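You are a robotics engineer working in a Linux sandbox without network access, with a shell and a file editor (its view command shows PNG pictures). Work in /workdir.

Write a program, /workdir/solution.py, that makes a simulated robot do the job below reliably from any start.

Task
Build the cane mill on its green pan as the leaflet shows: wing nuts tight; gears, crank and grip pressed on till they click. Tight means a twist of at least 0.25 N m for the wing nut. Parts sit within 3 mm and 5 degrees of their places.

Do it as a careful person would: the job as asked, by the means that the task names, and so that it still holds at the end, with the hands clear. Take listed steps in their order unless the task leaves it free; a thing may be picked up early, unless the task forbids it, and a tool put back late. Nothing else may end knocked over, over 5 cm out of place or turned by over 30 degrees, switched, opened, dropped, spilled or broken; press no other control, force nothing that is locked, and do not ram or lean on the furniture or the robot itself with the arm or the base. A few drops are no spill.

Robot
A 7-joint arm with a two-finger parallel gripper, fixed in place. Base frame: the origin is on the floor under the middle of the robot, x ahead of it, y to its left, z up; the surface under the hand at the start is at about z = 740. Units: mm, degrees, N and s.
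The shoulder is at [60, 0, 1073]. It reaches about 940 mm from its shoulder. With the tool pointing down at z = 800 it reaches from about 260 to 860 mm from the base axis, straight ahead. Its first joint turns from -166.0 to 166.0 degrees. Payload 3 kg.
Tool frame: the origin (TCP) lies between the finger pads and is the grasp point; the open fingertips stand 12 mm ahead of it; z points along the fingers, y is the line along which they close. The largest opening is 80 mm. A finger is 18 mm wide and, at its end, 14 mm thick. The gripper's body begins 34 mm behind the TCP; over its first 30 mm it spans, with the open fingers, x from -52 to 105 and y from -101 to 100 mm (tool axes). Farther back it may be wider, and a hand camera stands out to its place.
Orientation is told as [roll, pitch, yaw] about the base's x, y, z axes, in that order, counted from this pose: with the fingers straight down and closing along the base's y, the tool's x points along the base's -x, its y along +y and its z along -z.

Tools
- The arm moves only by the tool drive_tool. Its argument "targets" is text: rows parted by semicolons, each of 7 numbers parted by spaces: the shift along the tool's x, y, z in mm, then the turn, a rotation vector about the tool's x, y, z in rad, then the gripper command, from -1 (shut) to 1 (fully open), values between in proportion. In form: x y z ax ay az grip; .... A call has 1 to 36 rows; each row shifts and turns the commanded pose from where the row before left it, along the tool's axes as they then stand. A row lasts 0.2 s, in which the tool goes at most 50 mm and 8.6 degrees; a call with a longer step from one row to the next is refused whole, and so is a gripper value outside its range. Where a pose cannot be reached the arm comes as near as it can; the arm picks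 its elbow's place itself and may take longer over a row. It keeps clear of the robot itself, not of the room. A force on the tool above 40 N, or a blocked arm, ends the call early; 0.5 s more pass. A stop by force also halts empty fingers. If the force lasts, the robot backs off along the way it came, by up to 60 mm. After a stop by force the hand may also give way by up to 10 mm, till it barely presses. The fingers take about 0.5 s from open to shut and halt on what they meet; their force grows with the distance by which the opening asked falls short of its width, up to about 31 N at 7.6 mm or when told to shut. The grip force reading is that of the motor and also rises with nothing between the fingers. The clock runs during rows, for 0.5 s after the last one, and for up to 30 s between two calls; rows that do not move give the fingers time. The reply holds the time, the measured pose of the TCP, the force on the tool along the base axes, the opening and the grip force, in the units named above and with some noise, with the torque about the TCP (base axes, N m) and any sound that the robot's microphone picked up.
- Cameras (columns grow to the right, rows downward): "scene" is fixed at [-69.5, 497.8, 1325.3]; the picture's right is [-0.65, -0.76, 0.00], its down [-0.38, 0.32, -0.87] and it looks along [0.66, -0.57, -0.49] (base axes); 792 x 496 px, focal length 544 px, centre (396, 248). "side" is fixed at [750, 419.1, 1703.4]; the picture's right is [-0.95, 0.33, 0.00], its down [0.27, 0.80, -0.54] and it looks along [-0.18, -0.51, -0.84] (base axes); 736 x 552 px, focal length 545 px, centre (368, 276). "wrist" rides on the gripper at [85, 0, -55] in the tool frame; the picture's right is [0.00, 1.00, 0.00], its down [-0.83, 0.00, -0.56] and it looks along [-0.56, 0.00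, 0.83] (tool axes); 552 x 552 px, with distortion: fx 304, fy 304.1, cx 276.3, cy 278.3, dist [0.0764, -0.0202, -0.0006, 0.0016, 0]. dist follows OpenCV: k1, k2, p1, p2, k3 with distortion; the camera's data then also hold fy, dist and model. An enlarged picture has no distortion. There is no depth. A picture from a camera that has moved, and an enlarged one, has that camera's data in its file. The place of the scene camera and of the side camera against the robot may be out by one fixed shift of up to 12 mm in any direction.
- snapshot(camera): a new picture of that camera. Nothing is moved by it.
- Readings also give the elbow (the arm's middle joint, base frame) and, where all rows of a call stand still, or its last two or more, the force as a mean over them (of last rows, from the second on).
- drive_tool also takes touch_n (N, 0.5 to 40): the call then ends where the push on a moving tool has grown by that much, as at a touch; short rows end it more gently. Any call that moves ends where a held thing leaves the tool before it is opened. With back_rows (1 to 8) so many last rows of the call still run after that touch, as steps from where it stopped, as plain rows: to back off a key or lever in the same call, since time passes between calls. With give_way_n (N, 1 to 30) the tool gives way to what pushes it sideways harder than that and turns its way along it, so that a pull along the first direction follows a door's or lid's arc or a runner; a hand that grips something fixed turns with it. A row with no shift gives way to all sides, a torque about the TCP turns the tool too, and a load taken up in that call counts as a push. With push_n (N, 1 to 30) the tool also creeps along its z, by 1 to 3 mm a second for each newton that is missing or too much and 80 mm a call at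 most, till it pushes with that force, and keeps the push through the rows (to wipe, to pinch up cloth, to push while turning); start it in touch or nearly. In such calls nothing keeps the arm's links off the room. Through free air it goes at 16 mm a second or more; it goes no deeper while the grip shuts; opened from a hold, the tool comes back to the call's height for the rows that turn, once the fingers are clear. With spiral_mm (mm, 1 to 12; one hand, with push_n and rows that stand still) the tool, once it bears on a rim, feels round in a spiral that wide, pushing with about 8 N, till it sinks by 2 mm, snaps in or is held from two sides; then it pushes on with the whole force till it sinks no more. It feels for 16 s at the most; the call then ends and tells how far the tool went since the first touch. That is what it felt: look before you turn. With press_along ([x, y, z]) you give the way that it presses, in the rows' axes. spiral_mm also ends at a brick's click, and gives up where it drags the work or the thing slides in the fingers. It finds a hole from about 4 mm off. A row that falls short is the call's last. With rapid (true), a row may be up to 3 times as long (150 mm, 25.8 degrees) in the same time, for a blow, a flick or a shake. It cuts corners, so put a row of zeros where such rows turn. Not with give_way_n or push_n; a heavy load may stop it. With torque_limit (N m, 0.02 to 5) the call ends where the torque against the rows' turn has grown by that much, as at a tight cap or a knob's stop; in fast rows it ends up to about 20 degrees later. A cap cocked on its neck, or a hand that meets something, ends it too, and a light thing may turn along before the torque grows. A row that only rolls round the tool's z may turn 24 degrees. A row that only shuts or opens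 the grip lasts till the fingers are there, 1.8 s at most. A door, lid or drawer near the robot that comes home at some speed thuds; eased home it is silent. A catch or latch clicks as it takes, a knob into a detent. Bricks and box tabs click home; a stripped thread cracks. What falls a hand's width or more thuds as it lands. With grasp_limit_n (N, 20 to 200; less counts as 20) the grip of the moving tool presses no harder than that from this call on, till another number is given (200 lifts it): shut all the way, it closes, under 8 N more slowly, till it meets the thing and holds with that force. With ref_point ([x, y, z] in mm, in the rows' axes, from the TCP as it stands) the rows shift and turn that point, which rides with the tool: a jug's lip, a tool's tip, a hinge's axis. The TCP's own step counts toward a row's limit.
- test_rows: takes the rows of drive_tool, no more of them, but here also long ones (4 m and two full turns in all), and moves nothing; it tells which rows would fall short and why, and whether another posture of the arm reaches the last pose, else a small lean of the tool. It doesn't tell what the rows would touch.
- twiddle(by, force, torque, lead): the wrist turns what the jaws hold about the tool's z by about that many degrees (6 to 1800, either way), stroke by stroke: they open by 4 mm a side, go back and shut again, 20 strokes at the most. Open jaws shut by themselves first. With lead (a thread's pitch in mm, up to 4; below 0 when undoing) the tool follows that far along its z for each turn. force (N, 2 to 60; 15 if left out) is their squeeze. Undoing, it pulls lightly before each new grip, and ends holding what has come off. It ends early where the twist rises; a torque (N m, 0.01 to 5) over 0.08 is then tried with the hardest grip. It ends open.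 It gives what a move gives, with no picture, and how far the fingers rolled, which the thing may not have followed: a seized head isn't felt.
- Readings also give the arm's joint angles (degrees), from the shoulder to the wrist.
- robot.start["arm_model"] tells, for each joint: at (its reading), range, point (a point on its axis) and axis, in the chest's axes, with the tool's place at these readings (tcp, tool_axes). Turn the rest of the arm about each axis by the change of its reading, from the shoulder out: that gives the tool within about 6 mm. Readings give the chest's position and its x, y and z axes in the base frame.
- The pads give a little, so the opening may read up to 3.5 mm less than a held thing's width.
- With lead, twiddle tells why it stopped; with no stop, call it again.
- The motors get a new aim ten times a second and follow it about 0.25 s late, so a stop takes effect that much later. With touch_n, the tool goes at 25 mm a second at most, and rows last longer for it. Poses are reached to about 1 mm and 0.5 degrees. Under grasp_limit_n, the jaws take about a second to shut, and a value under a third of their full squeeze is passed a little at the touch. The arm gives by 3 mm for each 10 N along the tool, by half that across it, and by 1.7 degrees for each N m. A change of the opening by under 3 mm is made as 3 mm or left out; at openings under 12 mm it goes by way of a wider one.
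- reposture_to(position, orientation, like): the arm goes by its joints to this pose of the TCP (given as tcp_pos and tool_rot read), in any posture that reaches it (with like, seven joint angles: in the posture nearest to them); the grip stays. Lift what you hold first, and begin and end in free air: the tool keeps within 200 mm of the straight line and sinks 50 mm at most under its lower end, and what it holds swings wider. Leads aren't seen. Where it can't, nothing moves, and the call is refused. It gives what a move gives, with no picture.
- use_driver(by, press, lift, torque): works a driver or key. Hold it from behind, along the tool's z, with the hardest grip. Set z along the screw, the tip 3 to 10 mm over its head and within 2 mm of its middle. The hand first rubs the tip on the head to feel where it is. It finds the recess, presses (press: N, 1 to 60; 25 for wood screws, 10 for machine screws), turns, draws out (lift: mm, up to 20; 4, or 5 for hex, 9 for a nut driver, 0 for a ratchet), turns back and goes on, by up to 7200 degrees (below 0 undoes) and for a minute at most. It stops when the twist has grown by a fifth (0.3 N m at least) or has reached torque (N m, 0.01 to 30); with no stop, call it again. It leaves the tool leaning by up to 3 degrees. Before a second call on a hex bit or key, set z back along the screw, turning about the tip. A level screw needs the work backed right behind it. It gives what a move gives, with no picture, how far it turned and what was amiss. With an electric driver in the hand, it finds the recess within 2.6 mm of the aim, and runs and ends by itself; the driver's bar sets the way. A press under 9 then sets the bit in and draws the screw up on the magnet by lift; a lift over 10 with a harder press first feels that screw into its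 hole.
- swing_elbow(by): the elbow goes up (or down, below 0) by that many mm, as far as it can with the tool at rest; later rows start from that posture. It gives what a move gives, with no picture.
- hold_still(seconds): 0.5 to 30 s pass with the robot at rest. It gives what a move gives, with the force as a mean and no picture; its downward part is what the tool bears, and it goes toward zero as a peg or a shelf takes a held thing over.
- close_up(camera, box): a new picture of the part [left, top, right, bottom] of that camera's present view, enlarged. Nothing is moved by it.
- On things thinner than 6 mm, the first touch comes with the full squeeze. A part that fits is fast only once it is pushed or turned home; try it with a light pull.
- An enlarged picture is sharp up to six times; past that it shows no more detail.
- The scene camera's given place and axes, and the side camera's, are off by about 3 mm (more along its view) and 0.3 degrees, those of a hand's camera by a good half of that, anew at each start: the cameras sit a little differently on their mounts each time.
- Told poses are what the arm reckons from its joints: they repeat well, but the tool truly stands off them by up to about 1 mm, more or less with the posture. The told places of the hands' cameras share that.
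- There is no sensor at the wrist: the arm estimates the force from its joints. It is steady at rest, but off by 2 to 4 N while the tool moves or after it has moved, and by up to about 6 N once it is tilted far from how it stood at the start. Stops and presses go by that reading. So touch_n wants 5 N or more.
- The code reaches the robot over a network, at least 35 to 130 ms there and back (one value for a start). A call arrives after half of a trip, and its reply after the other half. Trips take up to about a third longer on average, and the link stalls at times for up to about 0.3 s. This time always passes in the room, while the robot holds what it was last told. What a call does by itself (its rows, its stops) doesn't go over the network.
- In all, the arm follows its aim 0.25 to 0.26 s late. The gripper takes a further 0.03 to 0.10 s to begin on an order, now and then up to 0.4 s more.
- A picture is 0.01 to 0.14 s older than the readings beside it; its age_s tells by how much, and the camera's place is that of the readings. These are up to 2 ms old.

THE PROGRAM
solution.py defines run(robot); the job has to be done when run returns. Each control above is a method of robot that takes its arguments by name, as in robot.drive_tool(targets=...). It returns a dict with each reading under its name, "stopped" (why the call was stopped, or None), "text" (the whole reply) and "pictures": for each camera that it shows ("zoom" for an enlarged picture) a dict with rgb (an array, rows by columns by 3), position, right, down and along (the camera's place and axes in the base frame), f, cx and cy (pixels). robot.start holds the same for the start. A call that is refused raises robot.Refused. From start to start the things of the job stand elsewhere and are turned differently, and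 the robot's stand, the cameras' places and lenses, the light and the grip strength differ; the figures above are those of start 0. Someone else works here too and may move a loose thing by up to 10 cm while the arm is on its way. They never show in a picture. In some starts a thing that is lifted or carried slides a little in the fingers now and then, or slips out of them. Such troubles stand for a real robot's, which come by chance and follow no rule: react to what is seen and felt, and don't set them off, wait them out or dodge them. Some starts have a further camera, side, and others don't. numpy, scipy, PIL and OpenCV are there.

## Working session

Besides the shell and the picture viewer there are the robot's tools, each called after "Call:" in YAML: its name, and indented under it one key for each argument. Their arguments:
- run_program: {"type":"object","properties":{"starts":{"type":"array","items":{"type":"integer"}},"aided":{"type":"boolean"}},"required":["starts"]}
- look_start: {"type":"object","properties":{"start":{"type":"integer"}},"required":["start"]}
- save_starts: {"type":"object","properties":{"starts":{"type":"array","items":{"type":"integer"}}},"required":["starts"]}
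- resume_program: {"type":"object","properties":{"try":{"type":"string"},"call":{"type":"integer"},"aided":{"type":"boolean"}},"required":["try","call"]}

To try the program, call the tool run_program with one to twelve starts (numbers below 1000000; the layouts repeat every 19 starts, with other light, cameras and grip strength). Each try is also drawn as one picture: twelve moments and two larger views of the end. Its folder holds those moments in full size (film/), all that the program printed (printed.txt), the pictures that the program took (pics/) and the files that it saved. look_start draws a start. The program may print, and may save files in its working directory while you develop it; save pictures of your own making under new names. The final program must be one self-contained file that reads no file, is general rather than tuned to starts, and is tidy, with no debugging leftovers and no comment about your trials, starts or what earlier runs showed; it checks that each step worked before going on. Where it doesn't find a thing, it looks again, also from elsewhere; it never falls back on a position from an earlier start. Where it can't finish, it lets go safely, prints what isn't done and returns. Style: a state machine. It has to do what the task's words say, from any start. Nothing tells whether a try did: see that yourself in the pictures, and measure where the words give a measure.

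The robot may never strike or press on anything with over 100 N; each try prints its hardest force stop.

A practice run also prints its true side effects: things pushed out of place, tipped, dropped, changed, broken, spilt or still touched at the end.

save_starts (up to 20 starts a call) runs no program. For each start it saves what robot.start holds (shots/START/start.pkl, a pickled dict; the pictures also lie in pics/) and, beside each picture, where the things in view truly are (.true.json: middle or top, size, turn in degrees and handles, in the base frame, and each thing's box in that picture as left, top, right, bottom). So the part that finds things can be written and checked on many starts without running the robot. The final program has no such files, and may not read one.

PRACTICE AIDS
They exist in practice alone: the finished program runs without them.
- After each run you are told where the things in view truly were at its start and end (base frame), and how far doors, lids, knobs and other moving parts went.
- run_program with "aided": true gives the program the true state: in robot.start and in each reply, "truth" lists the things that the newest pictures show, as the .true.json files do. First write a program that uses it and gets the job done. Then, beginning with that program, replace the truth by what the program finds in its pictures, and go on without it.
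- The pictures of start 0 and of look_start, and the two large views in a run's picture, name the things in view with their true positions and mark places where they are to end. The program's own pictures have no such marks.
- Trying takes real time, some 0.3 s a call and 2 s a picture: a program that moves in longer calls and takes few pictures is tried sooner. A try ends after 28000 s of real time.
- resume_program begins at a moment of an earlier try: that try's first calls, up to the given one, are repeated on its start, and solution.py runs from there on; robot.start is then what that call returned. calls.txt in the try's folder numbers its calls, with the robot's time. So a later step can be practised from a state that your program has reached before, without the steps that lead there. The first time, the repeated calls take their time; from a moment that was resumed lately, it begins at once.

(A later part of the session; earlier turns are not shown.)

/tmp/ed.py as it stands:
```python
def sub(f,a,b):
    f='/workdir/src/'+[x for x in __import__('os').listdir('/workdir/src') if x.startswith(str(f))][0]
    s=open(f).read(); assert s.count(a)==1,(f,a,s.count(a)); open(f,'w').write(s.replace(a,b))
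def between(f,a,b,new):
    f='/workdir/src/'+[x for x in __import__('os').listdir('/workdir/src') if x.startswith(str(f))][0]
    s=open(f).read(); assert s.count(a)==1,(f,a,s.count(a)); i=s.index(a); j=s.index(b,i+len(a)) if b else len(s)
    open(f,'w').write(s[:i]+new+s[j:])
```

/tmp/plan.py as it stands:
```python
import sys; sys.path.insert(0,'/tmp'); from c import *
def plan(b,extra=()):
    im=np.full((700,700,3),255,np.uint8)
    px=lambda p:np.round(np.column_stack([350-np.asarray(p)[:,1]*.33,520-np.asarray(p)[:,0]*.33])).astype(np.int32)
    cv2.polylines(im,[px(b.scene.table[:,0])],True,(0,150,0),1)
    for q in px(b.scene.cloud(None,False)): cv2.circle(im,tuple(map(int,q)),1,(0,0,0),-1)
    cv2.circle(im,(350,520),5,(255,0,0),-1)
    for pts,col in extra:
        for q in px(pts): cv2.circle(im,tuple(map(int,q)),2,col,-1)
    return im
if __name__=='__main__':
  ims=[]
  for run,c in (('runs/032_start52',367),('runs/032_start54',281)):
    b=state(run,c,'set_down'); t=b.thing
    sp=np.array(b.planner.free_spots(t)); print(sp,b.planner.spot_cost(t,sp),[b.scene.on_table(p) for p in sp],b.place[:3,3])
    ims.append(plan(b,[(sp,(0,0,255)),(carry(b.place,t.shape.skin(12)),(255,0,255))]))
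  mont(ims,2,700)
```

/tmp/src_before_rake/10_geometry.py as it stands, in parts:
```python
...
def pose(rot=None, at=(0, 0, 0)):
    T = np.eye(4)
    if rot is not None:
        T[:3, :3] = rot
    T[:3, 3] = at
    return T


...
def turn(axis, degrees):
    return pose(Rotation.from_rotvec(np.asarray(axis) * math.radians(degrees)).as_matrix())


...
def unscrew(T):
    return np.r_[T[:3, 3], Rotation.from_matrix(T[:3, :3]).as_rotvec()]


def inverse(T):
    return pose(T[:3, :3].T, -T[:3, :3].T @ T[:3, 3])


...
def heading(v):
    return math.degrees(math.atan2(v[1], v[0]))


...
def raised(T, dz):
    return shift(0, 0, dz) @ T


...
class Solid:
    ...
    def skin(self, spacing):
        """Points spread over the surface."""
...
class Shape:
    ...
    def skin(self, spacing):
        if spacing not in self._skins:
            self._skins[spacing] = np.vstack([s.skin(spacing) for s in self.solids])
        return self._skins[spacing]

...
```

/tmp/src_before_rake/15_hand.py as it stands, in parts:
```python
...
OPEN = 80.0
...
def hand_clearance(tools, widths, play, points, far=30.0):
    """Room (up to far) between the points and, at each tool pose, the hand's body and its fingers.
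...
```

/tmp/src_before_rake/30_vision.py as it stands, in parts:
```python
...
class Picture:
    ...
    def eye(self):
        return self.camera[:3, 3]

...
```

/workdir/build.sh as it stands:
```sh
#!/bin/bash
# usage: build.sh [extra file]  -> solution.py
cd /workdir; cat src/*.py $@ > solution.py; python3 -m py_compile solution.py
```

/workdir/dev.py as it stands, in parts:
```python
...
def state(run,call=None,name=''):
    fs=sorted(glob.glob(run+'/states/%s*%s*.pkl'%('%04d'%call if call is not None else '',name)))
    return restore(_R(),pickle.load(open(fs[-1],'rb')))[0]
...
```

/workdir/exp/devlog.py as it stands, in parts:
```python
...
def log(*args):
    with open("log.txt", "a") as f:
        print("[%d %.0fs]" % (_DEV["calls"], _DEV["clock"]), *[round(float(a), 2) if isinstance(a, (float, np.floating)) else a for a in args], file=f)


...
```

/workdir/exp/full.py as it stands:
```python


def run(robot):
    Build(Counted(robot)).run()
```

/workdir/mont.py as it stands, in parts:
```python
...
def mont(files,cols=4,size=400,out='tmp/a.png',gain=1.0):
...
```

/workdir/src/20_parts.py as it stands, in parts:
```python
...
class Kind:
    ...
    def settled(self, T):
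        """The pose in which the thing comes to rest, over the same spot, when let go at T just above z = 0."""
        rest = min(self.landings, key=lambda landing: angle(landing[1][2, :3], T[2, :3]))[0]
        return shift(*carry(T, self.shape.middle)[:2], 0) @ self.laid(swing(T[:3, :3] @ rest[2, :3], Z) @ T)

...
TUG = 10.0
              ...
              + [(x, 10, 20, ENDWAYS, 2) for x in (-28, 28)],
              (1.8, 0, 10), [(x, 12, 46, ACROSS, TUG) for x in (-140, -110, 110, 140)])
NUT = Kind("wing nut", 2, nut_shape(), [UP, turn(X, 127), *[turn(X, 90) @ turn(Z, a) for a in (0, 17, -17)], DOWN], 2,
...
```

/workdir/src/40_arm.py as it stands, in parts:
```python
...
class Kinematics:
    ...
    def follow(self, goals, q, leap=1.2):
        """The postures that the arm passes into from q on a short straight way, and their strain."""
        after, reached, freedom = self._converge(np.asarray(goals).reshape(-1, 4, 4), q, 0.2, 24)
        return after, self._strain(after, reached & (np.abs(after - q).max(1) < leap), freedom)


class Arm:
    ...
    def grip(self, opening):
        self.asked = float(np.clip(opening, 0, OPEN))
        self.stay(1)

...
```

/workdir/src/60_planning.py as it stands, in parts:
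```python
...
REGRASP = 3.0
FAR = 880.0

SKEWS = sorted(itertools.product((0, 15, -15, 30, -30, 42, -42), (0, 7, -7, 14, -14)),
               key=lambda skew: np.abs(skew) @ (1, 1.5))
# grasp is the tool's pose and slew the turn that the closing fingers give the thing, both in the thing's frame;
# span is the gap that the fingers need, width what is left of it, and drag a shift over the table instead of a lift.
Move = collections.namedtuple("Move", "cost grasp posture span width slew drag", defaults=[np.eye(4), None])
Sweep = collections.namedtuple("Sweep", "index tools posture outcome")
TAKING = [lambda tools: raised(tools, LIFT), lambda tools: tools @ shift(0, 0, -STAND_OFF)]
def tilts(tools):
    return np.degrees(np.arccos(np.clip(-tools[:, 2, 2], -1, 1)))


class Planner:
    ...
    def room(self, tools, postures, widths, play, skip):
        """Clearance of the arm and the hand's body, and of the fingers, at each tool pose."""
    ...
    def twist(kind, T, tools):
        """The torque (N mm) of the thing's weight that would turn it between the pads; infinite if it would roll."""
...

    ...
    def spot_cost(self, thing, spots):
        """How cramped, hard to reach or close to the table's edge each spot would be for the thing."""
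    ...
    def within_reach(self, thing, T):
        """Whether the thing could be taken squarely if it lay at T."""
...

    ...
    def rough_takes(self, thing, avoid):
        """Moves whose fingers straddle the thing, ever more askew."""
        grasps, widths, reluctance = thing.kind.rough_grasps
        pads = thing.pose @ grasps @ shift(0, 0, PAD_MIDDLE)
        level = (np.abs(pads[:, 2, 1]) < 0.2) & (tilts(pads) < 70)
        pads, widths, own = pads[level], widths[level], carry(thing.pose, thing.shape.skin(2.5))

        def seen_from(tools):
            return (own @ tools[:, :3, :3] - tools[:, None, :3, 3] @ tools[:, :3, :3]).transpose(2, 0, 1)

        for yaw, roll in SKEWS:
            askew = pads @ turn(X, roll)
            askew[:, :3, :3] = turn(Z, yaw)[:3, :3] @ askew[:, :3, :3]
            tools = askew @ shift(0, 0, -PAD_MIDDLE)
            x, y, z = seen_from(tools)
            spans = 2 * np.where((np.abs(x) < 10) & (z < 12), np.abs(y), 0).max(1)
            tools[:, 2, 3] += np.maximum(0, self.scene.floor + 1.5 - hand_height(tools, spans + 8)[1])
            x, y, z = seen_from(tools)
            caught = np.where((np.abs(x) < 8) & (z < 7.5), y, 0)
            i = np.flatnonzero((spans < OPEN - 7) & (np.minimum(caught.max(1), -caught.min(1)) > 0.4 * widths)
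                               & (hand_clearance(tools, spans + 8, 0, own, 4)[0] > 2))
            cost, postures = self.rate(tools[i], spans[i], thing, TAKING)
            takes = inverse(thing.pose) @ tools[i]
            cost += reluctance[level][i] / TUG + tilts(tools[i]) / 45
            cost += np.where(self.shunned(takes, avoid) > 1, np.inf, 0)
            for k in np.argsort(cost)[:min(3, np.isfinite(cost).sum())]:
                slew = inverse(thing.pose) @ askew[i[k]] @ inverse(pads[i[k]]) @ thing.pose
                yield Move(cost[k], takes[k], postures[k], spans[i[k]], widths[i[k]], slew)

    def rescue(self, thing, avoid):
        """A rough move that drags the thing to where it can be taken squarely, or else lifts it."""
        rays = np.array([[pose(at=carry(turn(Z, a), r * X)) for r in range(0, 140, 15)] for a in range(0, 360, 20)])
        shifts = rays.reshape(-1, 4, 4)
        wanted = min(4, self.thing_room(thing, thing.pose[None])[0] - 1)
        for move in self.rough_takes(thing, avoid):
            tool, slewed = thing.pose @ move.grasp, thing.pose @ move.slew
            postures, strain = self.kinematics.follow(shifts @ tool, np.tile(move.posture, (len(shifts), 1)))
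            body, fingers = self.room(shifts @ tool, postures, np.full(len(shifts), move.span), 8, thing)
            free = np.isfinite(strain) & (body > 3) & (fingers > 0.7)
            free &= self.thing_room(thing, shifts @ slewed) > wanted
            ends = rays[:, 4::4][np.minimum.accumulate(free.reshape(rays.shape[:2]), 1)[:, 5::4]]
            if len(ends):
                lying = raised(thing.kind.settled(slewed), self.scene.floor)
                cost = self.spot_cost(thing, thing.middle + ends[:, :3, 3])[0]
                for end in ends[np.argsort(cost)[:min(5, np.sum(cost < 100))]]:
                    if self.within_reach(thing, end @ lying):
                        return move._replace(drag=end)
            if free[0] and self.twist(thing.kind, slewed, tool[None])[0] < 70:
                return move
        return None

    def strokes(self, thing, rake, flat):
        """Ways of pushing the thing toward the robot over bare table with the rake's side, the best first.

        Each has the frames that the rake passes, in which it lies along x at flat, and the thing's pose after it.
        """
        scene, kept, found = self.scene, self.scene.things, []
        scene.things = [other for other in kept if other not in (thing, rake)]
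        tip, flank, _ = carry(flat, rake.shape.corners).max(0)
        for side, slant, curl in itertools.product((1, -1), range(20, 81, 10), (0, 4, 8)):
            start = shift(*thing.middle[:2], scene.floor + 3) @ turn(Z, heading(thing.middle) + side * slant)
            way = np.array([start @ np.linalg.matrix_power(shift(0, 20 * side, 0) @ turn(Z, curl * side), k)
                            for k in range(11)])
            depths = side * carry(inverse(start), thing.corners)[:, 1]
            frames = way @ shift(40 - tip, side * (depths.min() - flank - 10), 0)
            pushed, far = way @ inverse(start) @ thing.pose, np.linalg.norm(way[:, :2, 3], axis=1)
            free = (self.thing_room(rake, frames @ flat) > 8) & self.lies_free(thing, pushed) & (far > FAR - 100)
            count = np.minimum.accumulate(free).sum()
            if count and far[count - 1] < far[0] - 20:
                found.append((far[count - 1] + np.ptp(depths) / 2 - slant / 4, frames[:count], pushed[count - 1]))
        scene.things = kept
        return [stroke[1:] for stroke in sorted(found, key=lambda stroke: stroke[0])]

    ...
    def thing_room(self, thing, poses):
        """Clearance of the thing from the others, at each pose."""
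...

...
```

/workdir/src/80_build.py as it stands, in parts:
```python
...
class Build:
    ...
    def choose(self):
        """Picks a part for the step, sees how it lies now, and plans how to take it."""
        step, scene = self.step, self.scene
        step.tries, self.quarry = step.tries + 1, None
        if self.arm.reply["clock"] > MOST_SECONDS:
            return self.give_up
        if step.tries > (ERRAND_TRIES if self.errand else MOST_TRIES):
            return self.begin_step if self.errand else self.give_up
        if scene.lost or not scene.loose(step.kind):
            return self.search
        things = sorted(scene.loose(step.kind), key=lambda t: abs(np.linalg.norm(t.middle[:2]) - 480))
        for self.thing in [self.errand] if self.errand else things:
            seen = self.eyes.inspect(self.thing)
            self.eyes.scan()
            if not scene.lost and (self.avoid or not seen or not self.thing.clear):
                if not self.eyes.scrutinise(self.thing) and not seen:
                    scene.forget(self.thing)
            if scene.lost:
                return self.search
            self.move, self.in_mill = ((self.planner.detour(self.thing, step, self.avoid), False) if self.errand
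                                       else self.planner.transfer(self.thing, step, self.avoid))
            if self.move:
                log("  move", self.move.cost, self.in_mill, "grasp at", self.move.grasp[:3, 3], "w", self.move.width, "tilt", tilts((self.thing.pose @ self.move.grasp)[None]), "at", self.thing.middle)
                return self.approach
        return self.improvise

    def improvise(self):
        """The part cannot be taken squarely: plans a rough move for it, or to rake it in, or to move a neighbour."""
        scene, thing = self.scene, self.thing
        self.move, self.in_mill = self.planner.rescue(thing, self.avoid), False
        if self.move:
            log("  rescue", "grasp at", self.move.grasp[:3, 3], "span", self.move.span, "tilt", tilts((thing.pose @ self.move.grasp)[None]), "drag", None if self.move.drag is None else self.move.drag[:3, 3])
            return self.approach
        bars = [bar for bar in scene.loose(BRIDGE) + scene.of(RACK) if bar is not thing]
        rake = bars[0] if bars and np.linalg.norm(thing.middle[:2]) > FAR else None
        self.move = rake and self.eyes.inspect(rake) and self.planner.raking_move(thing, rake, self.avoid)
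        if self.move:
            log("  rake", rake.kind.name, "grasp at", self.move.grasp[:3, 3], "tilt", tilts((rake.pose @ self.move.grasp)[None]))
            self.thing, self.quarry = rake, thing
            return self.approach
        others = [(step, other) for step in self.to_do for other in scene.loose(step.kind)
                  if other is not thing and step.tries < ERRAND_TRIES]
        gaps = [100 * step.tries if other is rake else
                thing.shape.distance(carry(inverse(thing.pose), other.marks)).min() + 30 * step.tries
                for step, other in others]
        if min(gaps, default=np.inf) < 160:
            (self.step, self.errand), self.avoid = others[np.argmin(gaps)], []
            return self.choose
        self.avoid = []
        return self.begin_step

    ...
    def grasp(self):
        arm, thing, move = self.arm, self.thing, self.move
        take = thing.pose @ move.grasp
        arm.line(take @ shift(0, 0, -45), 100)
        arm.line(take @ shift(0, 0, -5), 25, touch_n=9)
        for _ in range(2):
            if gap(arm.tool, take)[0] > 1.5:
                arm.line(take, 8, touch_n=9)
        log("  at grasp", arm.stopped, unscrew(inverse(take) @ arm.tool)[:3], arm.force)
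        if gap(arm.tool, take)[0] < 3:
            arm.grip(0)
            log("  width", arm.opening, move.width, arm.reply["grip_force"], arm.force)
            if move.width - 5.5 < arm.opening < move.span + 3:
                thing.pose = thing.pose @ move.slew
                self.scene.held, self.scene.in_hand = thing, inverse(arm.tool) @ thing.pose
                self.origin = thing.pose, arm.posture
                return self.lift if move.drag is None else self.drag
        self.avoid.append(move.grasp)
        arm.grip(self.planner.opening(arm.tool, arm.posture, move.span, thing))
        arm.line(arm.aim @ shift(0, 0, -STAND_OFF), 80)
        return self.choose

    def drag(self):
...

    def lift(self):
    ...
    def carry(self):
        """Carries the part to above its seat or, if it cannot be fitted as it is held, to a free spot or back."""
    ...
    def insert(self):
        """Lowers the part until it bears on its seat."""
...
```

View /workdir/tmp/a.png

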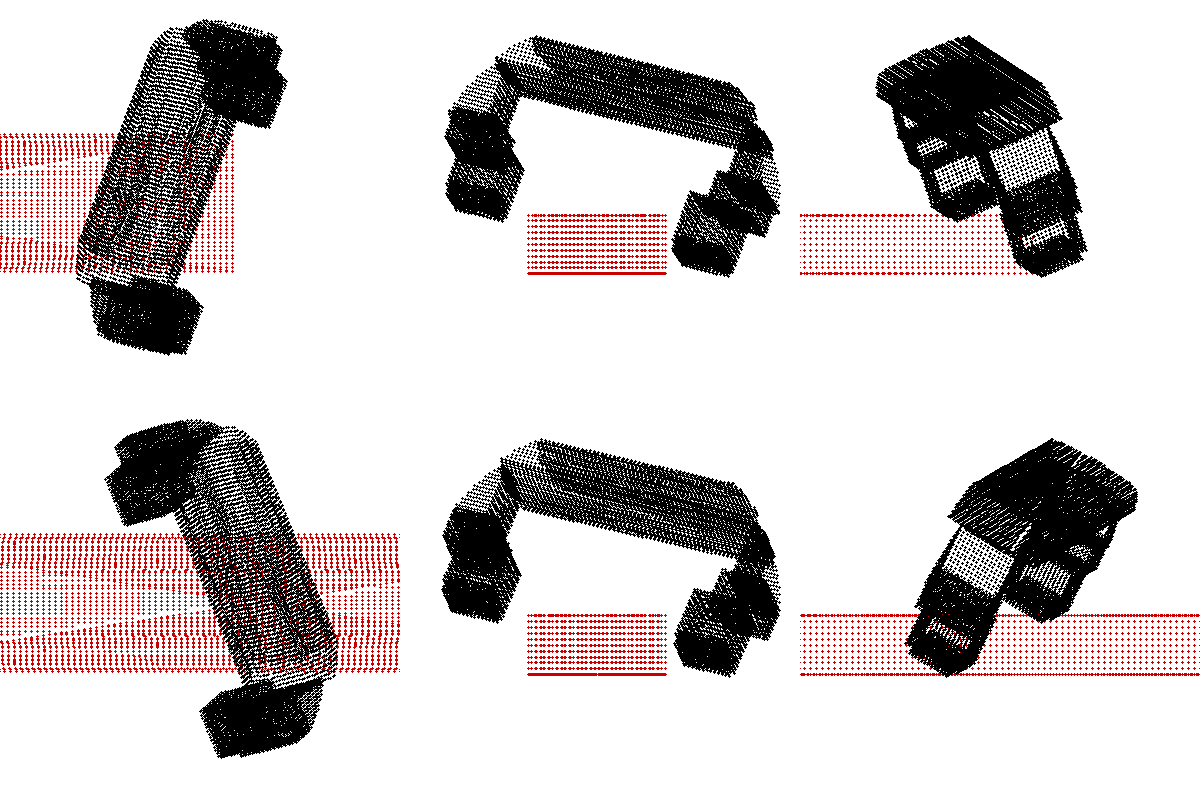

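```bash
cd /workdir && for r in runs/*_start{11,30,49,68,87}; do [ -f $r/log.txt ] && echo $r && grep -A12 " rescue " $r/log.txt | grep -E "rescue|width|dragged" | cut -c1-150 | head -8; done 2>/dev/null | tail -40; echo; echo ALL; for r in runs/0[34]*; do grep -A9 " rescue " $r/log.txt 2>/dev/null| grep -E "rescue|width" | tr '\n' ' ' | sed 's/\[[0-9]* [0-9]*s\]//g; s/grasp at//g; s/  */ /g; s/rescue/\n  rescue/g' | grep width | cut -c1-130 | sed "s|^|${r:5}|"; done
```

```text
runs/019_start11
runs/022_start11
[62 92s]   rescue grasp at [38.2  1.  25.5] span 61.6 tilt [32.8] drag [-30. -52.   0.]
[68 114s]   width 0.0 46 28.5 [1.1 0.7 6.3]
[92 161s]   rescue grasp at [111.3   7.5  31.2] span 31.4 tilt [37.3] drag None
[103 175s]   rescue grasp at [111.3   7.7  26.2] span 37.54 tilt [15.] drag None
[109 186s]   width 7.2 8 36.6 [0.9 1.3 0.5]
runs/024_start11
[96 171s]   rescue grasp at [47.7  3.   5.8] span 34.53 tilt [4.4] drag [10.4 59.1  0. ]
[102 184s]   width 12.0 12 37.1 [0.3 0.5 1. ]
[103 187s]   dragged None [-0.8  0.8 -0.8]
[112 209s]   rescue grasp at [138.9   1.1  23.4] span 61.38 tilt [33.2] drag [-56.4 -20.5   0. ]
[118 227s]   width 48.0 46 35.9 [-0.9  2.6  2.5]
[119 228s]   dragged stopped in row 1: the held thing left the tool; the commanded pose is now the measured one [-1.3  1.4  6.4]
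[127 239s]   rescue grasp at [-1.1 -1.  21. ] span 72.55 tilt [30.8] drag [-46.   38.6   0. ]
[133 257s]   width 46.4 46 36.9 [2.3 0.9 2.8]
runs/039_start87
[99 189s]   rescue grasp at [139.1   1.   24.9] span 58.99 tilt [26.6] drag [-60.   0.   0.]
[107 212s]   width 0.0 46 28.2 [-2.5  2.7 11.6]
[119 228s]   rescue grasp at [-18.8   1.1  24.9] span 61.95 tilt [32.9] drag [-46.   38.6   0. ]
[126 249s]   width 46.8 46 34.0 [-0.3 -1.3  3.9]
[127 252s]   dragged None [1.  0.2 5.5]
[140 270s]   rescue grasp at [69.6  3.   5.9] span 25.66 tilt [4.4] drag None
[147 282s]   width 11.9 12 37.0 [-0.4  1.3  4.6]

ALL
030_start33  rescue [-10.4 -2.2 29.1] span 61.88 tilt [47.4] drag None width 58.6 58.0 33.8 [-3.3 2. 1.8] 
030_start37  rescue [-3.9 -0. 92. ] span 22.0 tilt [0.1] drag [-120. 0. 0.] width 19.8 22 34.6 [-2. 1.5 0.3] 
030_start38  rescue [-5.2 -0. 92.8] span 22.0 tilt [14.5] drag None width 19.8 22 33.1 [-0.5 -0.4 -0.7] 
032_start52  rescue [-10.1 -2.2 29.1] span 61.88 tilt [47.4] drag None width 58.8 58.0 37.3 [ 0.7 1.4 -0.3] 
033_start52  rescue [-11.1 -2.2 29.2] span 61.87 tilt [47.4] drag None width 58.8 58.0 36.9 [2.9 1.8 0.1] 
033_start59  rescue [-6.9 0. 66. ] span 22.0 tilt [0.] drag [-91.9 77.1 0. ] width 19.8 22 39.4 [-0.2 -0.9 0.9] 
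036_start52  rescue [-10.2 -2.2 29.1] span 61.88 tilt [47.4] drag [-120. 0. 0.] width 58.8 58.0 36.8 [2.5 0.6 0.5] 
036_start71  rescue [-10.8 -2.2 29.2] span 61.88 tilt [47.4] drag [-120. 0. 0.] width 58.8 58.0 35.7 [-1.6 3. -0.7] 
037_start70  rescue [-2.1 0. -5.1] span 12.0 tilt [45.] drag [-56.4 -20.5 0. ] width 11.2 12 31.8 [-0.5 -0.4 0.2] 
039_start77  rescue [-3.9 0. 92. ] span 22.0 tilt [0.2] drag [-112.8 41. 0. ] width 19.8 22 33.5 [ 2.8 1.4 -0.1] 
039_start87  rescue [139.1 1. 24.9] span 58.99 tilt [26.6] drag [-60. 0. 0.] width 0.0 46 28.2 [-2.5 2.7 11.6] 
039_start87  rescue [-18.8 1.1 24.9] span 61.95 tilt [32.9] drag [-46. 38.6 0. ] width 46.8 46 34.0 [-0.3 -1.3 3.9] 
039_start87  rescue [69.6 3. 5.9] span 25.66 tilt [4.4] drag None width 11.9 12 37.0 [-0.4 1.3 4.6] 
042_start86  rescue [-4.8 0.4 14.1] span 25.93 tilt [7.4] drag None width 24.5 26.0 45.3 [-0.3 -0.8 -0.4] 
043_start90  rescue [-10.8 -2.2 29.2] span 61.88 tilt [47.4] drag None width 58.6 58.0 42.9 [-2.1 -1.2 0.8] 
043_start90  rescue [-7.2 -2.1 28.9] span 60.5 tilt [45.9] drag None width 58.0 58.0 43.1 [-2.5 -1.2 2. ] 
043_start92  rescue [ 3.6 9.2 13. ] span 46.26 tilt [45.8] drag [ -60. -103.9 0. ] width 0.0 48.6 23.4 [0.8 1. 1.5] 
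043_start92  rescue [-2. 6.5 16.5] span 47.93 tilt [30.4] drag [ -60. -103.9 0. ] width 45.2 48.6 30.1 [-1.2 0.5 4.8] 
044_start106  rescue [139.1 0.9 24.8] span 58.99 tilt [26.6] drag [-60. 0. 0.] width 0.0 46 20.7 [ 0.6 -0.3 -0.3] 
044_start106  rescue [-18.8 1. 25.1] span 61.94 tilt [32.9] drag [-46. 38.6 0. ] width 0.0 46 23.9 [-2.3 2.6 14.6] 
044_start106  rescue [47.7 3. 5.8] span 34.29 tilt [4.4] drag None width 12.0 12 33.6 [1.1 2.3 2.7] 
044_start109  rescue [-10.7 -2.2 29.1] span 61.88 tilt [47.4] drag [-120. 0. 0.] width 58.7 58.0 37.8 [-0.7 0.2 1.9] 
```

```bash
cd /workdir && cat src/15_hand.py | sed -n 1,68p; cat > /tmp/r1.py <<'EOF'
import sys; sys.path.insert(0,'/tmp')
from plan import *
run='runs/044_start106'
ims=[]
for c in (96,118,140):
    b=state(run,c,'improvise'); t=b.thing
    t0=time.time()
    for m in b.planner.rough_takes(t,[]):
        tool=t.pose@m.grasp
        tips=carry(m.grasp,[(x,s*m.width/2,12) for s in (1,-1) for x in (-9,9)])[:,2].reshape(2,2).min(1)
        print(c,np.round(m.grasp[:3,3]),'span %.0f tilt %.0f roll %.0f'%(m.span,tilts(tool[None])[0],np.degrees(np.arcsin(tool[2,1]))),np.round(unscrew(m.slew)[3:]*57.3),tips)
    print(time.time()-t0)
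    ims.append(plan(b))
mont(ims,3,500)
EOF
python3 /tmp/r1.py
```

```text
# ---------------------------------------------------------------- the hand

POINTING_DOWN = np.diag([-1.0, 1.0, -1.0])
OPEN = 80.0
PAD_MIDDLE = 3.0

# Boxes (x0, x1, y0, y1, z0, z1) in the tool frame, mirrored in y; a finger's y counts from its pad.
BODY_BOXES = np.array([(-19, 19, -101, 101, -45, -34), (-22, 22, -103, 103, -90, -45),
                       (-32, 32, -103, 103, -155, -88), (-55, -28, -18, 18, -130, -43),
                       (72, 109, -15, 15, -130, -47), (30, 80, -8, 8, -130, -65),
                       (-46, 46, -46, 46, -290, -105)], np.float32)
FINGER_BOXES = np.array([(-6.5, 6.5, 0, 15, 9, 12), (-9, 9, 0, 15, -6, 9.5), (-10, 10, 7, 21, -15, -6),
                         (-10.5, 10.5, 11, 27, -34, -15)], np.float32)

# Balls around the forearm and the wrist: (distance back along the forearm, offset along the wrist's axis, radius).
FOREARM = np.array([(0, -15, 58), (0, 45, 55), (0, 95, 56), (65, 85, 54), (130, 60, 58), (190, 25, 64), (260, 0, 66)])


def tool_pose(at, yaw=0.0, pitch=0.0, roll=0.0):
    return pose(Rotation.from_euler("xyz", (roll, pitch, yaw), degrees=True).as_matrix() @ POINTING_DOWN, at)


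def box_distance(points, boxes):
    """Distance of each point from the nearest box."""
    outside = np.maximum(np.maximum(boxes[:, ::2] - points[:, None], points[:, None] - boxes[:, 1::2]), 0)
    return np.sqrt(np.einsum("ijk,ijk->ij", outside, outside).min(1))


def hand_clearance(tools, widths, play, points, far=30.0):
    """Room (up to far) between the points and, at each tool pose, the hand's body and its fingers.

    The fingers move between the widths and an opening that is wider by play.
    """
    body, fingers = np.full((2, len(tools)), far)
    boxes = FINGER_BOXES + np.float32([0, 0, 0, play / 2, 0, 0])
    points = points.astype(np.float32)
    for first in range(0, len(tools), 64):
        some = tools[first:first + 64].astype(np.float32)
        local = points @ some[:, :3, :3] - some[:, None, :3, 3] @ some[:, :3, :3]
        x, y, z = local[..., 0], np.abs(local[..., 1]), local[..., 2]
        i, j = np.nonzero((x > -55 - far) & (x < 109 + far) & (y < 103 + far) & (z < far - 34))
        np.minimum.at(body, first + i, box_distance(local[i, j], BODY_BOXES))
        i, j = np.nonzero((np.abs(x) < 11 + far) & (y < 67 + far) & (z > -34 - far) & (z < 12 + far))
        beside = np.column_stack([x[i, j], y[i, j] - widths[first + i] / 2, z[i, j]])
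        np.minimum.at(fingers, first + i, box_distance(beside, boxes))
    return body, fingers


def hand_height(tools, openings):
    """Height of the lowest corner of the hand's body, and of its fingers, at each tool pose."""
    up = tools[:, 2, :3]

    def lowest(boxes, up):
        return np.minimum(up[:, None] * boxes[:, ::2], up[:, None] * boxes[:, 1::2]).sum(2).min(1)

    lower = np.column_stack([up[:, 0], -np.abs(up[:, 1]), up[:, 2]])
    return (tools[:, 2, 3] + lowest(BODY_BOXES, up),
            tools[:, 2, 3] + lowest(FINGER_BOXES, lower) + lower[:, 1] * openings / 2)


@functools.lru_cache(None)
def hand_shape(opening):
    """The fingers, a little enlarged, and the front of the hand, as they hide things from its camera."""
    boxes = FINGER_BOXES + (-1, 1, opening / 2 - 0.5, opening / 2 + 1, -1, 1)
    return Shape([block(OTHER, *box, place=turn(Z, side), outline=False) for box in boxes for side in (0, 180)]
                 + [block(OTHER, -17, 17, -101, 101, -45, -34.5, outline=False)])
96 [139.   1.  25.] span 59 tilt 27 roll 13 [-13.   2. -20.] [15.79  5.47]
96 [139.   1.  24.] span 61 tilt 33 roll 12 [-12.   2. -22.] [14.74  5.07]
96 [140.   1.  20.] span 67 tilt 17 roll -7 [ -7.   2. -32.] [3.58 9.06]
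96 [139.   1.  20.] span 70 tilt 24 roll 7 [ -6.   2. -33.] [8.53 3.28]
96 [139.   1.  20.] span 73 tilt 31 roll 6 [ -6.   2. -33.] [7.86 2.93]
96 [140.   1.  20.] span 67 tilt 17 roll 7 [ -7.   2. -32.] [9.06 3.58]
20.568443536758423
118 [-19.   1.  25.] span 62 tilt 33 roll -12 [-12.  -2.  22.] [ 5.68 15.33]
118 [-19.   1.  25.] span 62 tilt 33 roll -12 [-12.  -2.  22.] [ 5.64 15.29]
118 [-36.   1.  25.] span 62 tilt 33 roll -12 [-12.  -2.  22.] [ 5.72 15.37]
118 [79.  1. 25.] span 62 tilt 33 roll 12 [-12.   2. -22.] [15.31  5.65]
118 [79.  1. 25.] span 62 tilt 33 roll 12 [-12.   2. -22.] [15.27  5.61]
118 [139.   1.  25.] span 61 tilt 33 roll 12 [-12.   2. -22.] [15.24  5.58]
118 [-19.   1.  21.] span 73 tilt 31 roll -6 [-6. -2. 33.] [3.46 8.34]
118 [-19.   1.  21.] span 72 tilt 31 roll -6 [-6. -2. 33.] [3.44 8.32]
118 [ 1.  1. 21.] span 73 tilt 31 roll -6 [-6. -2. 33.] [3.46 8.33]
118 [109.   1.  21.] span 73 tilt 31 roll 6 [ -6.   2. -33.] [8.32 3.43]
118 [139.   1.  21.] span 73 tilt 31 roll 6 [ -6.   2. -33.] [8.32 3.43]
11.083521842956543
10.669502019882202
```

View /workdir/tmp/a.png

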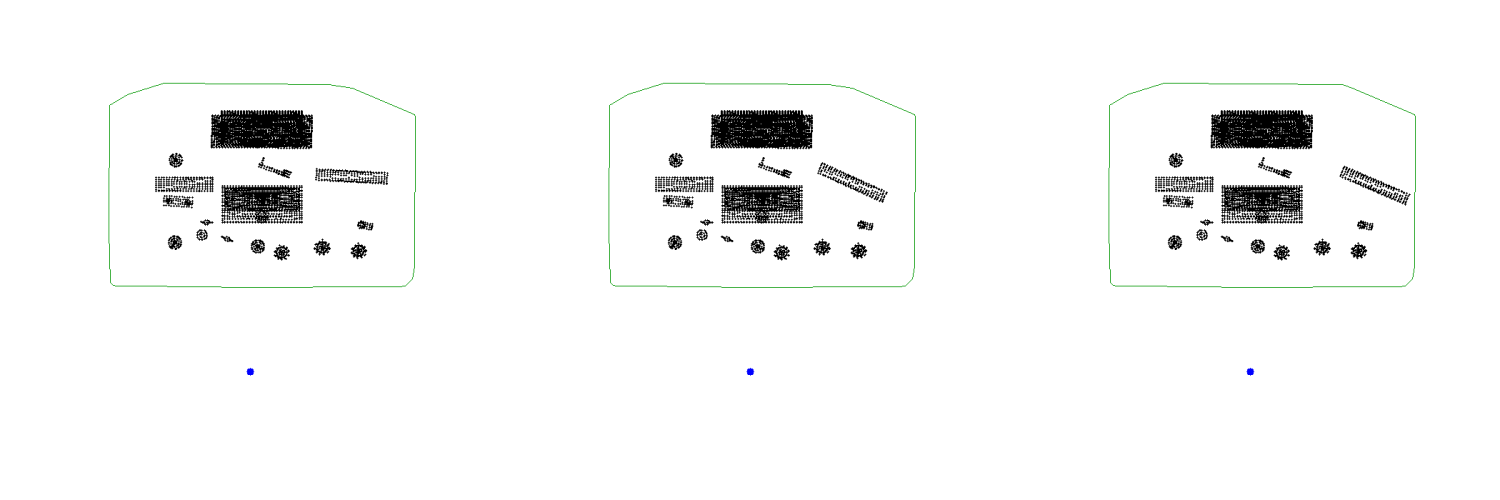

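```bash
cd /workdir && cat > /tmp/e2.py <<'EOF'
import sys; sys.path.insert(0,'/tmp')
from ed import *
sub('60','''        """Moves whose fingers straddle the thing, ever more askew."""''','''        """Moves whose fingers straddle the thing, ever more askew; those that catch only its edge come last."""''')
sub('60','''        pads, widths, own = pads[level], widths[level], carry(thing.pose, thing.shape.skin(2.5))
''','''        pads, widths, own, shallow = pads[level], widths[level], carry(thing.pose, thing.shape.skin(2.5)), []
''')
sub('60','''            caught = np.where((np.abs(x) < 8) & (z < 7.5), y, 0)
            i = np.flatnonzero((spans < OPEN - 7) & (np.minimum(caught.max(1), -caught.min(1)) > 0.4 * widths)
                               & (hand_clearance(tools, spans + 8, 0, own, 4)[0] > 2))
''','''            bite = 12 - np.max([np.where((np.abs(x) < 8) & (side * y > 0.4 * widths[:, None]), z, 12).min(1)
                                for side in (1, -1)], 0)
            i = np.flatnonzero((spans < OPEN - 7) & (bite > 4.5) & (hand_clearance(tools, spans + 8, 0, own, 4)[0] > 2))
''')
sub('60','''            cost += reluctance[level][i] / TUG + tilts(tools[i]) / 45
''','''            cost += reluctance[level][i] / TUG + tilts(tools[i]) / 45 + 5 * (bite[i] < FIRM_BITE)
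''')
sub('60','''                yield Move(cost[k], takes[k], postures[k], spans[i[k]], widths[i[k]], slew)
''','''                move = Move(cost[k], takes[k], postures[k], spans[i[k]], widths[i[k]], slew)
                if bite[i[k]] < FIRM_BITE:
                    shallow.append(move)
                else:
                    yield move
        yield from shallow
''')
sub('60','''FAR = 880.0
''','''FAR = 880.0
FIRM_BITE = 10.0
''')
sub('20','for x in (-140, -110, 110, 140)])','for x in (-130, -105, 105, 130)])')
EOF
python3 /tmp/e2.py; cat > /tmp/r1.py <<'EOF'
import sys; sys.path.insert(0,'/tmp')
from plan import *
for run,c in (('runs/044_start106',96),('runs/044_start106',118),('runs/044_start106',175),('runs/039_start87',99),('runs/044_start109',658),('runs/043_start92',401),('runs/043_start92',429),('runs/039_start77',None)):
    b=state(run,c,'improvise'); t=b.thing
    t0=time.time()
    def show(m):
        tool=t.pose@m.grasp
        return (np.round(m.grasp[:3,3]),'span %.0f tilt %.0f roll %.0f'%(m.span,tilts(tool[None])[0],np.degrees(np.arcsin(tool[2,1]))),np.round(unscrew(m.slew)[3:]*57.3),None if m.drag is None else m.drag[:3,3])
    if c==96:
        for m in b.planner.rough_takes(t,[]): print('   ',*show(m))
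    m=b.planner.rescue(t,[]); print(run,c,t.kind.name,*(show(m) if m else [None]),time.time()-t0)
EOF
python3 /tmp/r1.py
```

```text
    [129.   1.  20.] span 70 tilt 24 roll 7 [ -6.   2. -33.] None
    [129.   1.  20.] span 73 tilt 31 roll 6 [ -6.   2. -33.] None
    [129.   1.  25.] span 61 tilt 27 roll 13 [-13.   2. -20.] None
runs/044_start106 96 bridge [129.   1.  25.] span 61 tilt 27 roll 13 [-13.   2. -20.] [-45.96  38.57   0.  ] 37.60185122489929
runs/044_start106 118 bridge [-19.   1.  21.] span 73 tilt 31 roll -6 [-6. -2. 33.] [-45.96  38.57   0.  ] 6.104836463928223
runs/044_start106 175 crank [48.  3.  6.] span 34 tilt 4 roll -0 [  2. -42.  -0.] None 3.9835987091064453
runs/039_start87 99 bridge [129.   1.  25.] span 61 tilt 27 roll 13 [-13.   2. -20.] [-45.96  38.57   0.  ] 10.847288846969604
runs/044_start109 658 grip [-11.  -2.  29.] span 62 tilt 47 roll 12 [ -5. -10.   2.] [-120.    0.    0.] 2.079232931137085
runs/043_start92 401 wing nut [ 4.  9. 13.] span 46 tilt 46 roll -7 [ -9. -24.   5.] [ -60.   -103.92    0.  ] 2.3347997665405273
runs/043_start92 429 wing nut [-2.  7. 16.] span 48 tilt 30 roll -2 [-0. -0. -0.] [ -60.   -103.92    0.  ] 1.3058502674102783
runs/039_start77 None sleeve [-4.  0. 92.] span 22 tilt 0 roll 0 [-0. -0.  0.] [-112.76   41.04    0.  ] 0.827418327331543
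```

```bash
cd /workdir && cat > /tmp/e3.py <<'EOF'
import sys; sys.path.insert(0,'/tmp')
from ed import *
between('60','    def rescue(self, thing, avoid):','    def strokes(','''    def dragging(self, thing, move, headings):
        """The move with a drag, toward one of the headings, after which the thing can be taken squarely."""
        rays = np.array([[pose(at=carry(turn(Z, a), r * X)) for r in range(0, 140, 15)] for a in headings])
        shifts, tool, slewed = rays.reshape(-1, 4, 4), thing.pose @ move.grasp, thing.pose @ move.slew
        postures, strain = self.kinematics.follow(shifts @ tool, np.tile(move.posture, (len(shifts), 1)))
        body, fingers = self.room(shifts @ tool, postures, np.full(len(shifts), move.span), 8, thing)
        free = np.isfinite(strain) & (body > 3) & (fingers > 0.7) & self.no_tighter(thing, shifts @ slewed)
        ends = rays[:, 4::4][np.minimum.accumulate(free.reshape(rays.shape[:2]), 1)[:, 5::4]]
        if len(ends):
            lying = raised(thing.kind.settled(slewed), self.scene.floor)
            cost = self.spot_cost(thing, thing.middle + ends[:, :3, 3])[0]
            for end in ends[np.argsort(cost)[:min(5, np.sum(cost < 100))]]:
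                if self.within_reach(thing, end @ lying):
                    return move._replace(drag=end)
        return None

    def no_tighter(self, thing, poses):
        """Whether the thing has room at each pose, or at least as much as where it lies."""
        return self.thing_room(thing, poses) > min(4, self.thing_room(thing, thing.pose[None])[0] - 1)

    def rescue(self, thing, avoid):
        """A rough move that drags the thing to where it can be taken squarely, or else lifts it.

        A long thing that the closing fingers would swing round is rather drawn along loosely between them.
        """
        corners = thing.shape.corners
        for move in self.rough_takes(thing, avoid):
            tool, slewed = thing.pose @ move.grasp, thing.pose @ move.slew
            across = heading((thing.pose @ inverse(move.slew) @ move.grasp)[:, 1])
            swings = np.linalg.norm(carry(move.slew, corners) - corners, axis=1).max() > 40
            found = swings and self.dragging(thing, move._replace(slew=np.eye(4), loose=True),
                                             [across + a + b for a in (0, 180) for b in range(-40, 41, 20)])
            found = found or self.dragging(thing, move, range(0, 360, 20))
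            if found:
                return found
            if self.no_tighter(thing, slewed[None])[0] and self.twist(thing.kind, slewed, tool[None])[0] < 70:
                return move
        return None

''')
sub('60','''# span is the gap that the fingers need, width what is left of it, and drag a shift over the table instead of a lift.
Move = collections.namedtuple("Move", "cost grasp posture span width slew drag", defaults=[np.eye(4), None])
''','''# span is the gap that the fingers need, width what is left of it, and drag a shift over the table instead of a lift,
# for which the fingers may stay loose around the thing.
Move = collections.namedtuple("Move", "cost grasp posture span width slew drag loose",
                              defaults=[np.eye(4), None, False])
''')
sub('80','''            arm.grip(0)
            log("  width"''','''            arm.grip(move.span + 1 if move.loose else 0)
            log("  width"''')
sub('80','''"drag", None if self.move.drag is None else self.move.drag[:3, 3])''','''"drag", None if self.move.drag is None else self.move.drag[:3, 3], self.move.loose)''')
EOF
python3 /tmp/e3.py; sed -i 's/None if m.drag is None else m.drag\[:3,3\])/None if m.drag is None else m.drag[:3,3],m.loose)/' /tmp/r1.py; python3 /tmp/r1.py; sed -n '/def grip/,/def stay/p' src/40_arm.py
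```

```text
    [129.   1.  20.] span 70 tilt 24 roll 7 [ -6.   2. -33.] None False
    [129.   1.  20.] span 73 tilt 31 roll 6 [ -6.   2. -33.] None False
    [129.   1.  25.] span 61 tilt 27 roll 13 [-13.   2. -20.] None False
runs/044_start106 96 bridge [129.   1.  20.] span 70 tilt 24 roll 7 [0. 0. 0.] [-55.21  23.5    0.  ] True 35.99412965774536
runs/044_start106 118 bridge [-19.   1.  21.] span 73 tilt 31 roll -6 [0. 0. 0.] [-54.64  24.79   0.  ] True 6.701197862625122
runs/044_start106 175 crank [48.  3.  6.] span 34 tilt 4 roll -0 [  2. -42.  -0.] None False 4.51317834854126
runs/039_start87 99 bridge [129.   1.  25.] span 61 tilt 27 roll 13 [0. 0. 0.] [-59.92   3.04   0.  ] True 11.799534559249878
runs/044_start109 658 grip [-11.  -2.  29.] span 62 tilt 47 roll 12 [ -5. -10.   2.] [-120.    0.    0.] False 2.0607705116271973
runs/043_start92 401 wing nut [ 4.  9. 13.] span 46 tilt 46 roll -7 [ -9. -24.   5.] [ -60.   -103.92    0.  ] False 2.387770891189575
runs/043_start92 429 wing nut [-2.  7. 16.] span 48 tilt 30 roll -2 [-0. -0. -0.] [ -60.   -103.92    0.  ] False 1.3856685161590576
runs/039_start77 None sleeve [-4.  0. 92.] span 22 tilt 0 roll 0 [-0. -0.  0.] [-112.76   41.04    0.  ] False 0.8927831649780273
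    def grip(self, opening):
        self.asked = float(np.clip(opening, 0, OPEN))
        self.stay(1)

    def repose(self, goal, posture):
        """Takes the tool along the way on which the joints turn evenly to the posture; tells whether it got there."""
        fine, way = self.kinematics.forward(self.kinematics.track([self.posture, posture], 0.3))[2], [self.aim]
        for T, following in zip(fine, [*fine[1:], goal]):
            distance, degrees = gap(way[-1], following)
            if distance > 44 or degrees > 8:
                way.append(T)
        way.append(goal)
        arrived = all(self.drive(way[i:i + 36]) for i in range(1, len(way), 36))
        if self.stopped or arrived and np.abs(self.posture - posture).max() < math.radians(10):
            return arrived
        log("  posture", arrived, np.degrees(self.posture), np.degrees(posture), gap(self.tool, goal))
        angles = Rotation.from_matrix(goal[:3, :3] @ POINTING_DOWN).as_euler("xyz", degrees=True)
        try:
            return self._read(self.robot.reposture_to(position=goal[:3, 3].tolist(), orientation=angles.tolist(),
                                                      like=np.degrees(posture).tolist()), goal)
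        except self.robot.Refused:
            return arrived

    def photo(self, points=None):
        """A picture from the hand's camera: all it sees, or enlarged around the points.

        The camera's place is reckoned from the tool's, so that what is seen and where the hand goes agree.
        """
        size = self.lens["rgb"].shape[0]
        corner, side = np.zeros(2), size
        if points is not None:
            local = carry(inverse(self.tool @ self.mount), points)
            flat = np.clip(local[:, :2] / np.maximum(local[:, 2:], 5), -1, 1)
            spread = np.sum(flat ** 2, 1, keepdims=True)
            flat *= 1 + self.lens["dist"][0] * spread + self.lens["dist"][1] * spread ** 2
            pixels = np.clip(flat * self.lens["f"] + (self.lens["cx"], self.lens["cy"]), 0, size)
            side = int(np.clip(np.ptp(pixels, axis=0).max() * 1.15 + 24, size / 6, size))
            corner = np.clip((pixels.min(0) + pixels.max(0) - side) / 2, 0, size - side)
        reply = self.robot.close_up(camera="wrist", box=[int(v) for v in (*corner, *(corner + side))])
        data = dict(reply["pictures"]["zoom"], position=(self.tool @ self.mount)[:3, 3])
        return Picture(data, self.tool, self.opening, self.correction)
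```

```bash
cd /workdir && ./build.sh exp/devlog.py exp/full.py
```

```text
(no output)
```

Call:
run_program:
  starts: [106,125,144,163,182]
  aided: true

```text
start 106: the program ran to its end; ended at 1085 s after 742 calls; force stops 0; side effects: none; picture: runs/045_start106/film.png
truly, at the start (base frame, mm): side roller middle [548.0, 320.0, 810.0], turned 111.0 degrees; side roller middle [898.0, 317.0, 810.0], turned -171.0 degrees; drive roller middle [532.0, -32.0, 822.0], turned 85.0 degrees; spacer sleeve middle [725.0, 346.0, 796.0], turned -94.0 degrees; spacer sleeve middle [719.0, 266.0, 796.0], turned -94.0 degrees; mill bridge middle [829.0, -430.0, 750.0], turned 87.0 degrees; juice strainer middle [580.0, 204.0, 756.0], turned -6.0 degrees; wing nut middle [634.0, 186.0, 751.0], turned -97.0 degrees; wing nut middle [563.0, 98.0, 751.0], turned -117.0 degrees; brass gear middle [506.0, -134.0, 754.0], turned -178.0 degrees; steel gear middle [699.0, -322.0, 752.0], turned -165.0 degrees; steel gear middle [513.0, -460.0, 752.0], turned 139.0 degrees; mill crank middle [868.0, -106.0, 752.0], turned 71.0 degrees; crank grip middle [620.0, -488.0, 754.0], turned -101.0 degrees
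truly, at the end (base frame, mm): side roller middle [732.0, 6.0, 852.0], turned -23.0 degrees; side roller middle [733.0, -106.0, 852.0], turned -123.0 degrees; drive roller middle [732.0, -51.0, 865.0], turned -106.0 degrees; spacer sleeve middle [733.0, -175.0, 828.0], turned -150.0 degrees; spacer sleeve middle [732.0, 75.0, 828.0], turned 169.0 degrees; mill bridge middle [733.0, -50.0, 886.0], turned -90.0 degrees; juice strainer middle [661.0, -51.0, 786.0], turned 103.0 degrees; wing nut middle [732.0, -175.0, 907.0], turned -147.0 degrees; wing nut middle [732.0, 75.0, 907.0], turned -105.0 degrees; brass gear middle [733.0, -52.0, 911.0], turned -55.0 degrees; steel gear middle [732.0, -106.0, 910.0], turned -95.0 degrees; steel gear middle [733.0, 6.0, 910.0], turned -24.0 degrees; mill crank middle [733.0, -105.0, 946.0], turned -90.0 degrees; crank grip middle [734.0, -162.0, 966.0], turned -108.0 degrees
Done.

start 125: the program ran to its end; ended at 1083 s after 735 calls; force stops 0; side effects: none; picture: runs/045_start125/film.png
truly, at the start (base frame, mm): side roller middle [548.0, 320.0, 810.0], turned 111.0 degrees; side roller middle [898.0, 317.0, 810.0], turned -171.0 degrees; drive roller middle [532.0, -32.0, 822.0], turned 85.0 degrees; spacer sleeve middle [725.0, 346.0, 796.0], turned -94.0 degrees; spacer sleeve middle [719.0, 266.0, 796.0], turned -94.0 degrees; mill bridge middle [829.0, -430.0, 750.0], turned 87.0 degrees; juice strainer middle [580.0, 204.0, 756.0], turned -6.0 degrees; wing nut middle [634.0, 186.0, 751.0], turned -97.0 degrees; wing nut middle [563.0, 98.0, 751.0], turned -117.0 degrees; brass gear middle [506.0, -134.0, 754.0], turned -178.0 degrees; steel gear middle [699.0, -322.0, 752.0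], turned -165.0 degrees; steel gear middle [513.0, -460.0, 752.0], turned 139.0 degrees; mill crank middle [868.0, -107.0, 752.0], turned 71.0 degrees; crank grip middle [620.0, -488.0, 754.0], turned -101.0 degrees
truly, at the end (base frame, mm): side roller middle [732.0, 6.0, 852.0], turned -144.0 degrees; side roller middle [732.0, -106.0, 852.0], turned -110.0 degrees; drive roller middle [732.0, -51.0, 865.0], turned -4.0 degrees; spacer sleeve middle [732.0, -175.0, 828.0], turned -81.0 degrees; spacer sleeve middle [731.0, 75.0, 828.0], turned -11.0 degrees; mill bridge middle [732.0, -50.0, 886.0], turned -90.0 degrees; juice strainer middle [661.0, -50.0, 786.0], turned 119.0 degrees; wing nut middle [732.0, -175.0, 907.0], turned 171.0 degrees; wing nut middle [732.0, 75.0, 907.0], turned 168.0 degrees; brass gear middle [732.0, -51.0, 911.0], turned 107.0 degrees; steel gear middle [732.0, -106.0, 910.0], turned 140.0 degrees; steel gear middle [733.0, 5.0, 910.0], turned -28.0 degrees; mill crank middle [733.0, -105.0, 946.0], turned -90.0 degrees; crank grip middle [733.0, -162.0, 966.0], turned -108.0 degrees
Done.

start 144: the program ran to its end; ended at 1274 s after 813 calls; force stops 0; side effects: none; picture: runs/045_start144/film.png
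truly, at the start (base frame, mm): side roller middle [548.0, 320.0, 810.0], turned 111.0 degrees; side roller middle [898.0, 317.0, 810.0], turned -171.0 degrees; drive roller middle [532.0, -32.0, 822.0], turned 85.0 degrees; spacer sleeve middle [725.0, 346.0, 796.0], turned -94.0 degrees; spacer sleeve middle [719.0, 266.0, 796.0], turned -94.0 degrees; mill bridge middle [829.0, -430.0, 750.0], turned 87.0 degrees; juice strainer middle [580.0, 204.0, 756.0], turned -6.0 degrees; wing nut middle [634.0, 186.0, 751.0], turned -97.0 degrees; wing nut middle [563.0, 98.0, 751.0], turned -117.0 degrees; brass gear middle [506.0, -134.0, 754.0], turned -178.0 degrees; steel gear middle [699.0, -322.0, 752.0], turned -165.0 degrees; steel gear middle [513.0, -460.0, 752.0], turned 139.0 degrees; mill crank middle [868.0, -106.0, 752.0], turned 71.0 degrees; crank grip middle [620.0, -488.0, 754.0], turned -101.0 degrees; peg board middle [722.0, 306.0, 754.0], turned -94.0 degrees
truly, at the end (base frame, mm): side roller middle [732.0, 6.0, 852.0], turned 172.0 degrees; side roller middle [732.0, -106.0, 852.0], turned -111.0 degrees; drive roller middle [732.0, -51.0, 865.0], turned 104.0 degrees; spacer sleeve middle [732.0, -175.0, 828.0], turned 168.0 degrees; spacer sleeve middle [732.0, 75.0, 828.0], turned -34.0 degrees; mill bridge middle [732.0, -51.0, 886.0], turned 90.0 degrees; juice strainer middle [662.0, -50.0, 786.0], turned 119.0 degrees; wing nut middle [732.0, -175.0, 907.0], turned 57.0 degrees; wing nut middle [732.0, 75.0, 907.0], turned -105.0 degrees; brass gear middle [732.0, -52.0, 911.0], turned 172.0 degrees; steel gear middle [732.0, 6.0, 910.0], turned 106.0 degrees; steel gear middle [732.0, -106.0, 910.0], turned 74.0 degrees; mill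 crank middle [732.0, -106.0, 946.0], turned -90.0 degrees; crank grip middle [733.0, -163.0, 966.0], turned -105.0 degrees
Done.

start 163: the simulator could not run this start; take another

start 182: the program ran to its end; ended at 1246 s after 800 calls; force stops 0; side effects: none; picture: runs/045_start182/film.png
truly, at the start (base frame, mm): side roller middle [548.0, 320.0, 810.0], turned 111.0 degrees; side roller middle [898.0, 317.0, 810.0], turned -171.0 degrees; drive roller middle [532.0, -32.0, 822.0], turned 85.0 degrees; spacer sleeve middle [725.0, 346.0, 796.0], turned -94.0 degrees; spacer sleeve middle [719.0, 266.0, 796.0], turned -94.0 degrees; mill bridge middle [829.0, -430.0, 750.0], turned 87.0 degrees; juice strainer middle [580.0, 204.0, 756.0], turned -6.0 degrees; wing nut middle [634.0, 186.0, 751.0], turned -97.0 degrees; wing nut middle [563.0, 98.0, 751.0], turned -117.0 degrees; brass gear middle [506.0, -134.0, 754.0], turned -178.0 degrees; steel gear middle [699.0, -322.0, 752.0], turned -165.0 degrees; steel gear middle [513.0, -460.0, 752.0], turned 139.0 degrees; mill crank middle [868.0, -107.0, 752.0], turned 71.0 degrees; crank grip middle [620.0, -488.0, 754.0], turned -101.0 degrees
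truly, at the end (base frame, mm): side roller middle [732.0, 6.0, 852.0], turned -176.0 degrees; side roller middle [732.0, -106.0, 852.0], turned -126.0 degrees; drive roller middle [732.0, -50.0, 865.0], turned 29.0 degrees; spacer sleeve middle [732.0, -175.0, 828.0], turned -164.0 degrees; spacer sleeve middle [732.0, 75.0, 828.0], turned -21.0 degrees; mill bridge middle [733.0, -50.0, 886.0], turned -90.0 degrees; juice strainer middle [662.0, -50.0, 786.0], turned 49.0 degrees; wing nut middle [732.0, -175.0, 907.0], turned 71.0 degrees; wing nut middle [732.0, 75.0, 907.0], turned -153.0 degrees; brass gear middle [732.0, -51.0, 911.0], turned 173.0 degrees; steel gear middle [732.0, 6.0, 910.0], turned 107.0 degrees; steel gear middle [732.0, -106.0, 910.0], turned 139.0 degrees; mill crank middle [733.0, -105.0, 947.0], turned -90.0 degrees; crank grip middle [733.0, -161.0, 967.0], turned -108.0 degrees
Done.
```

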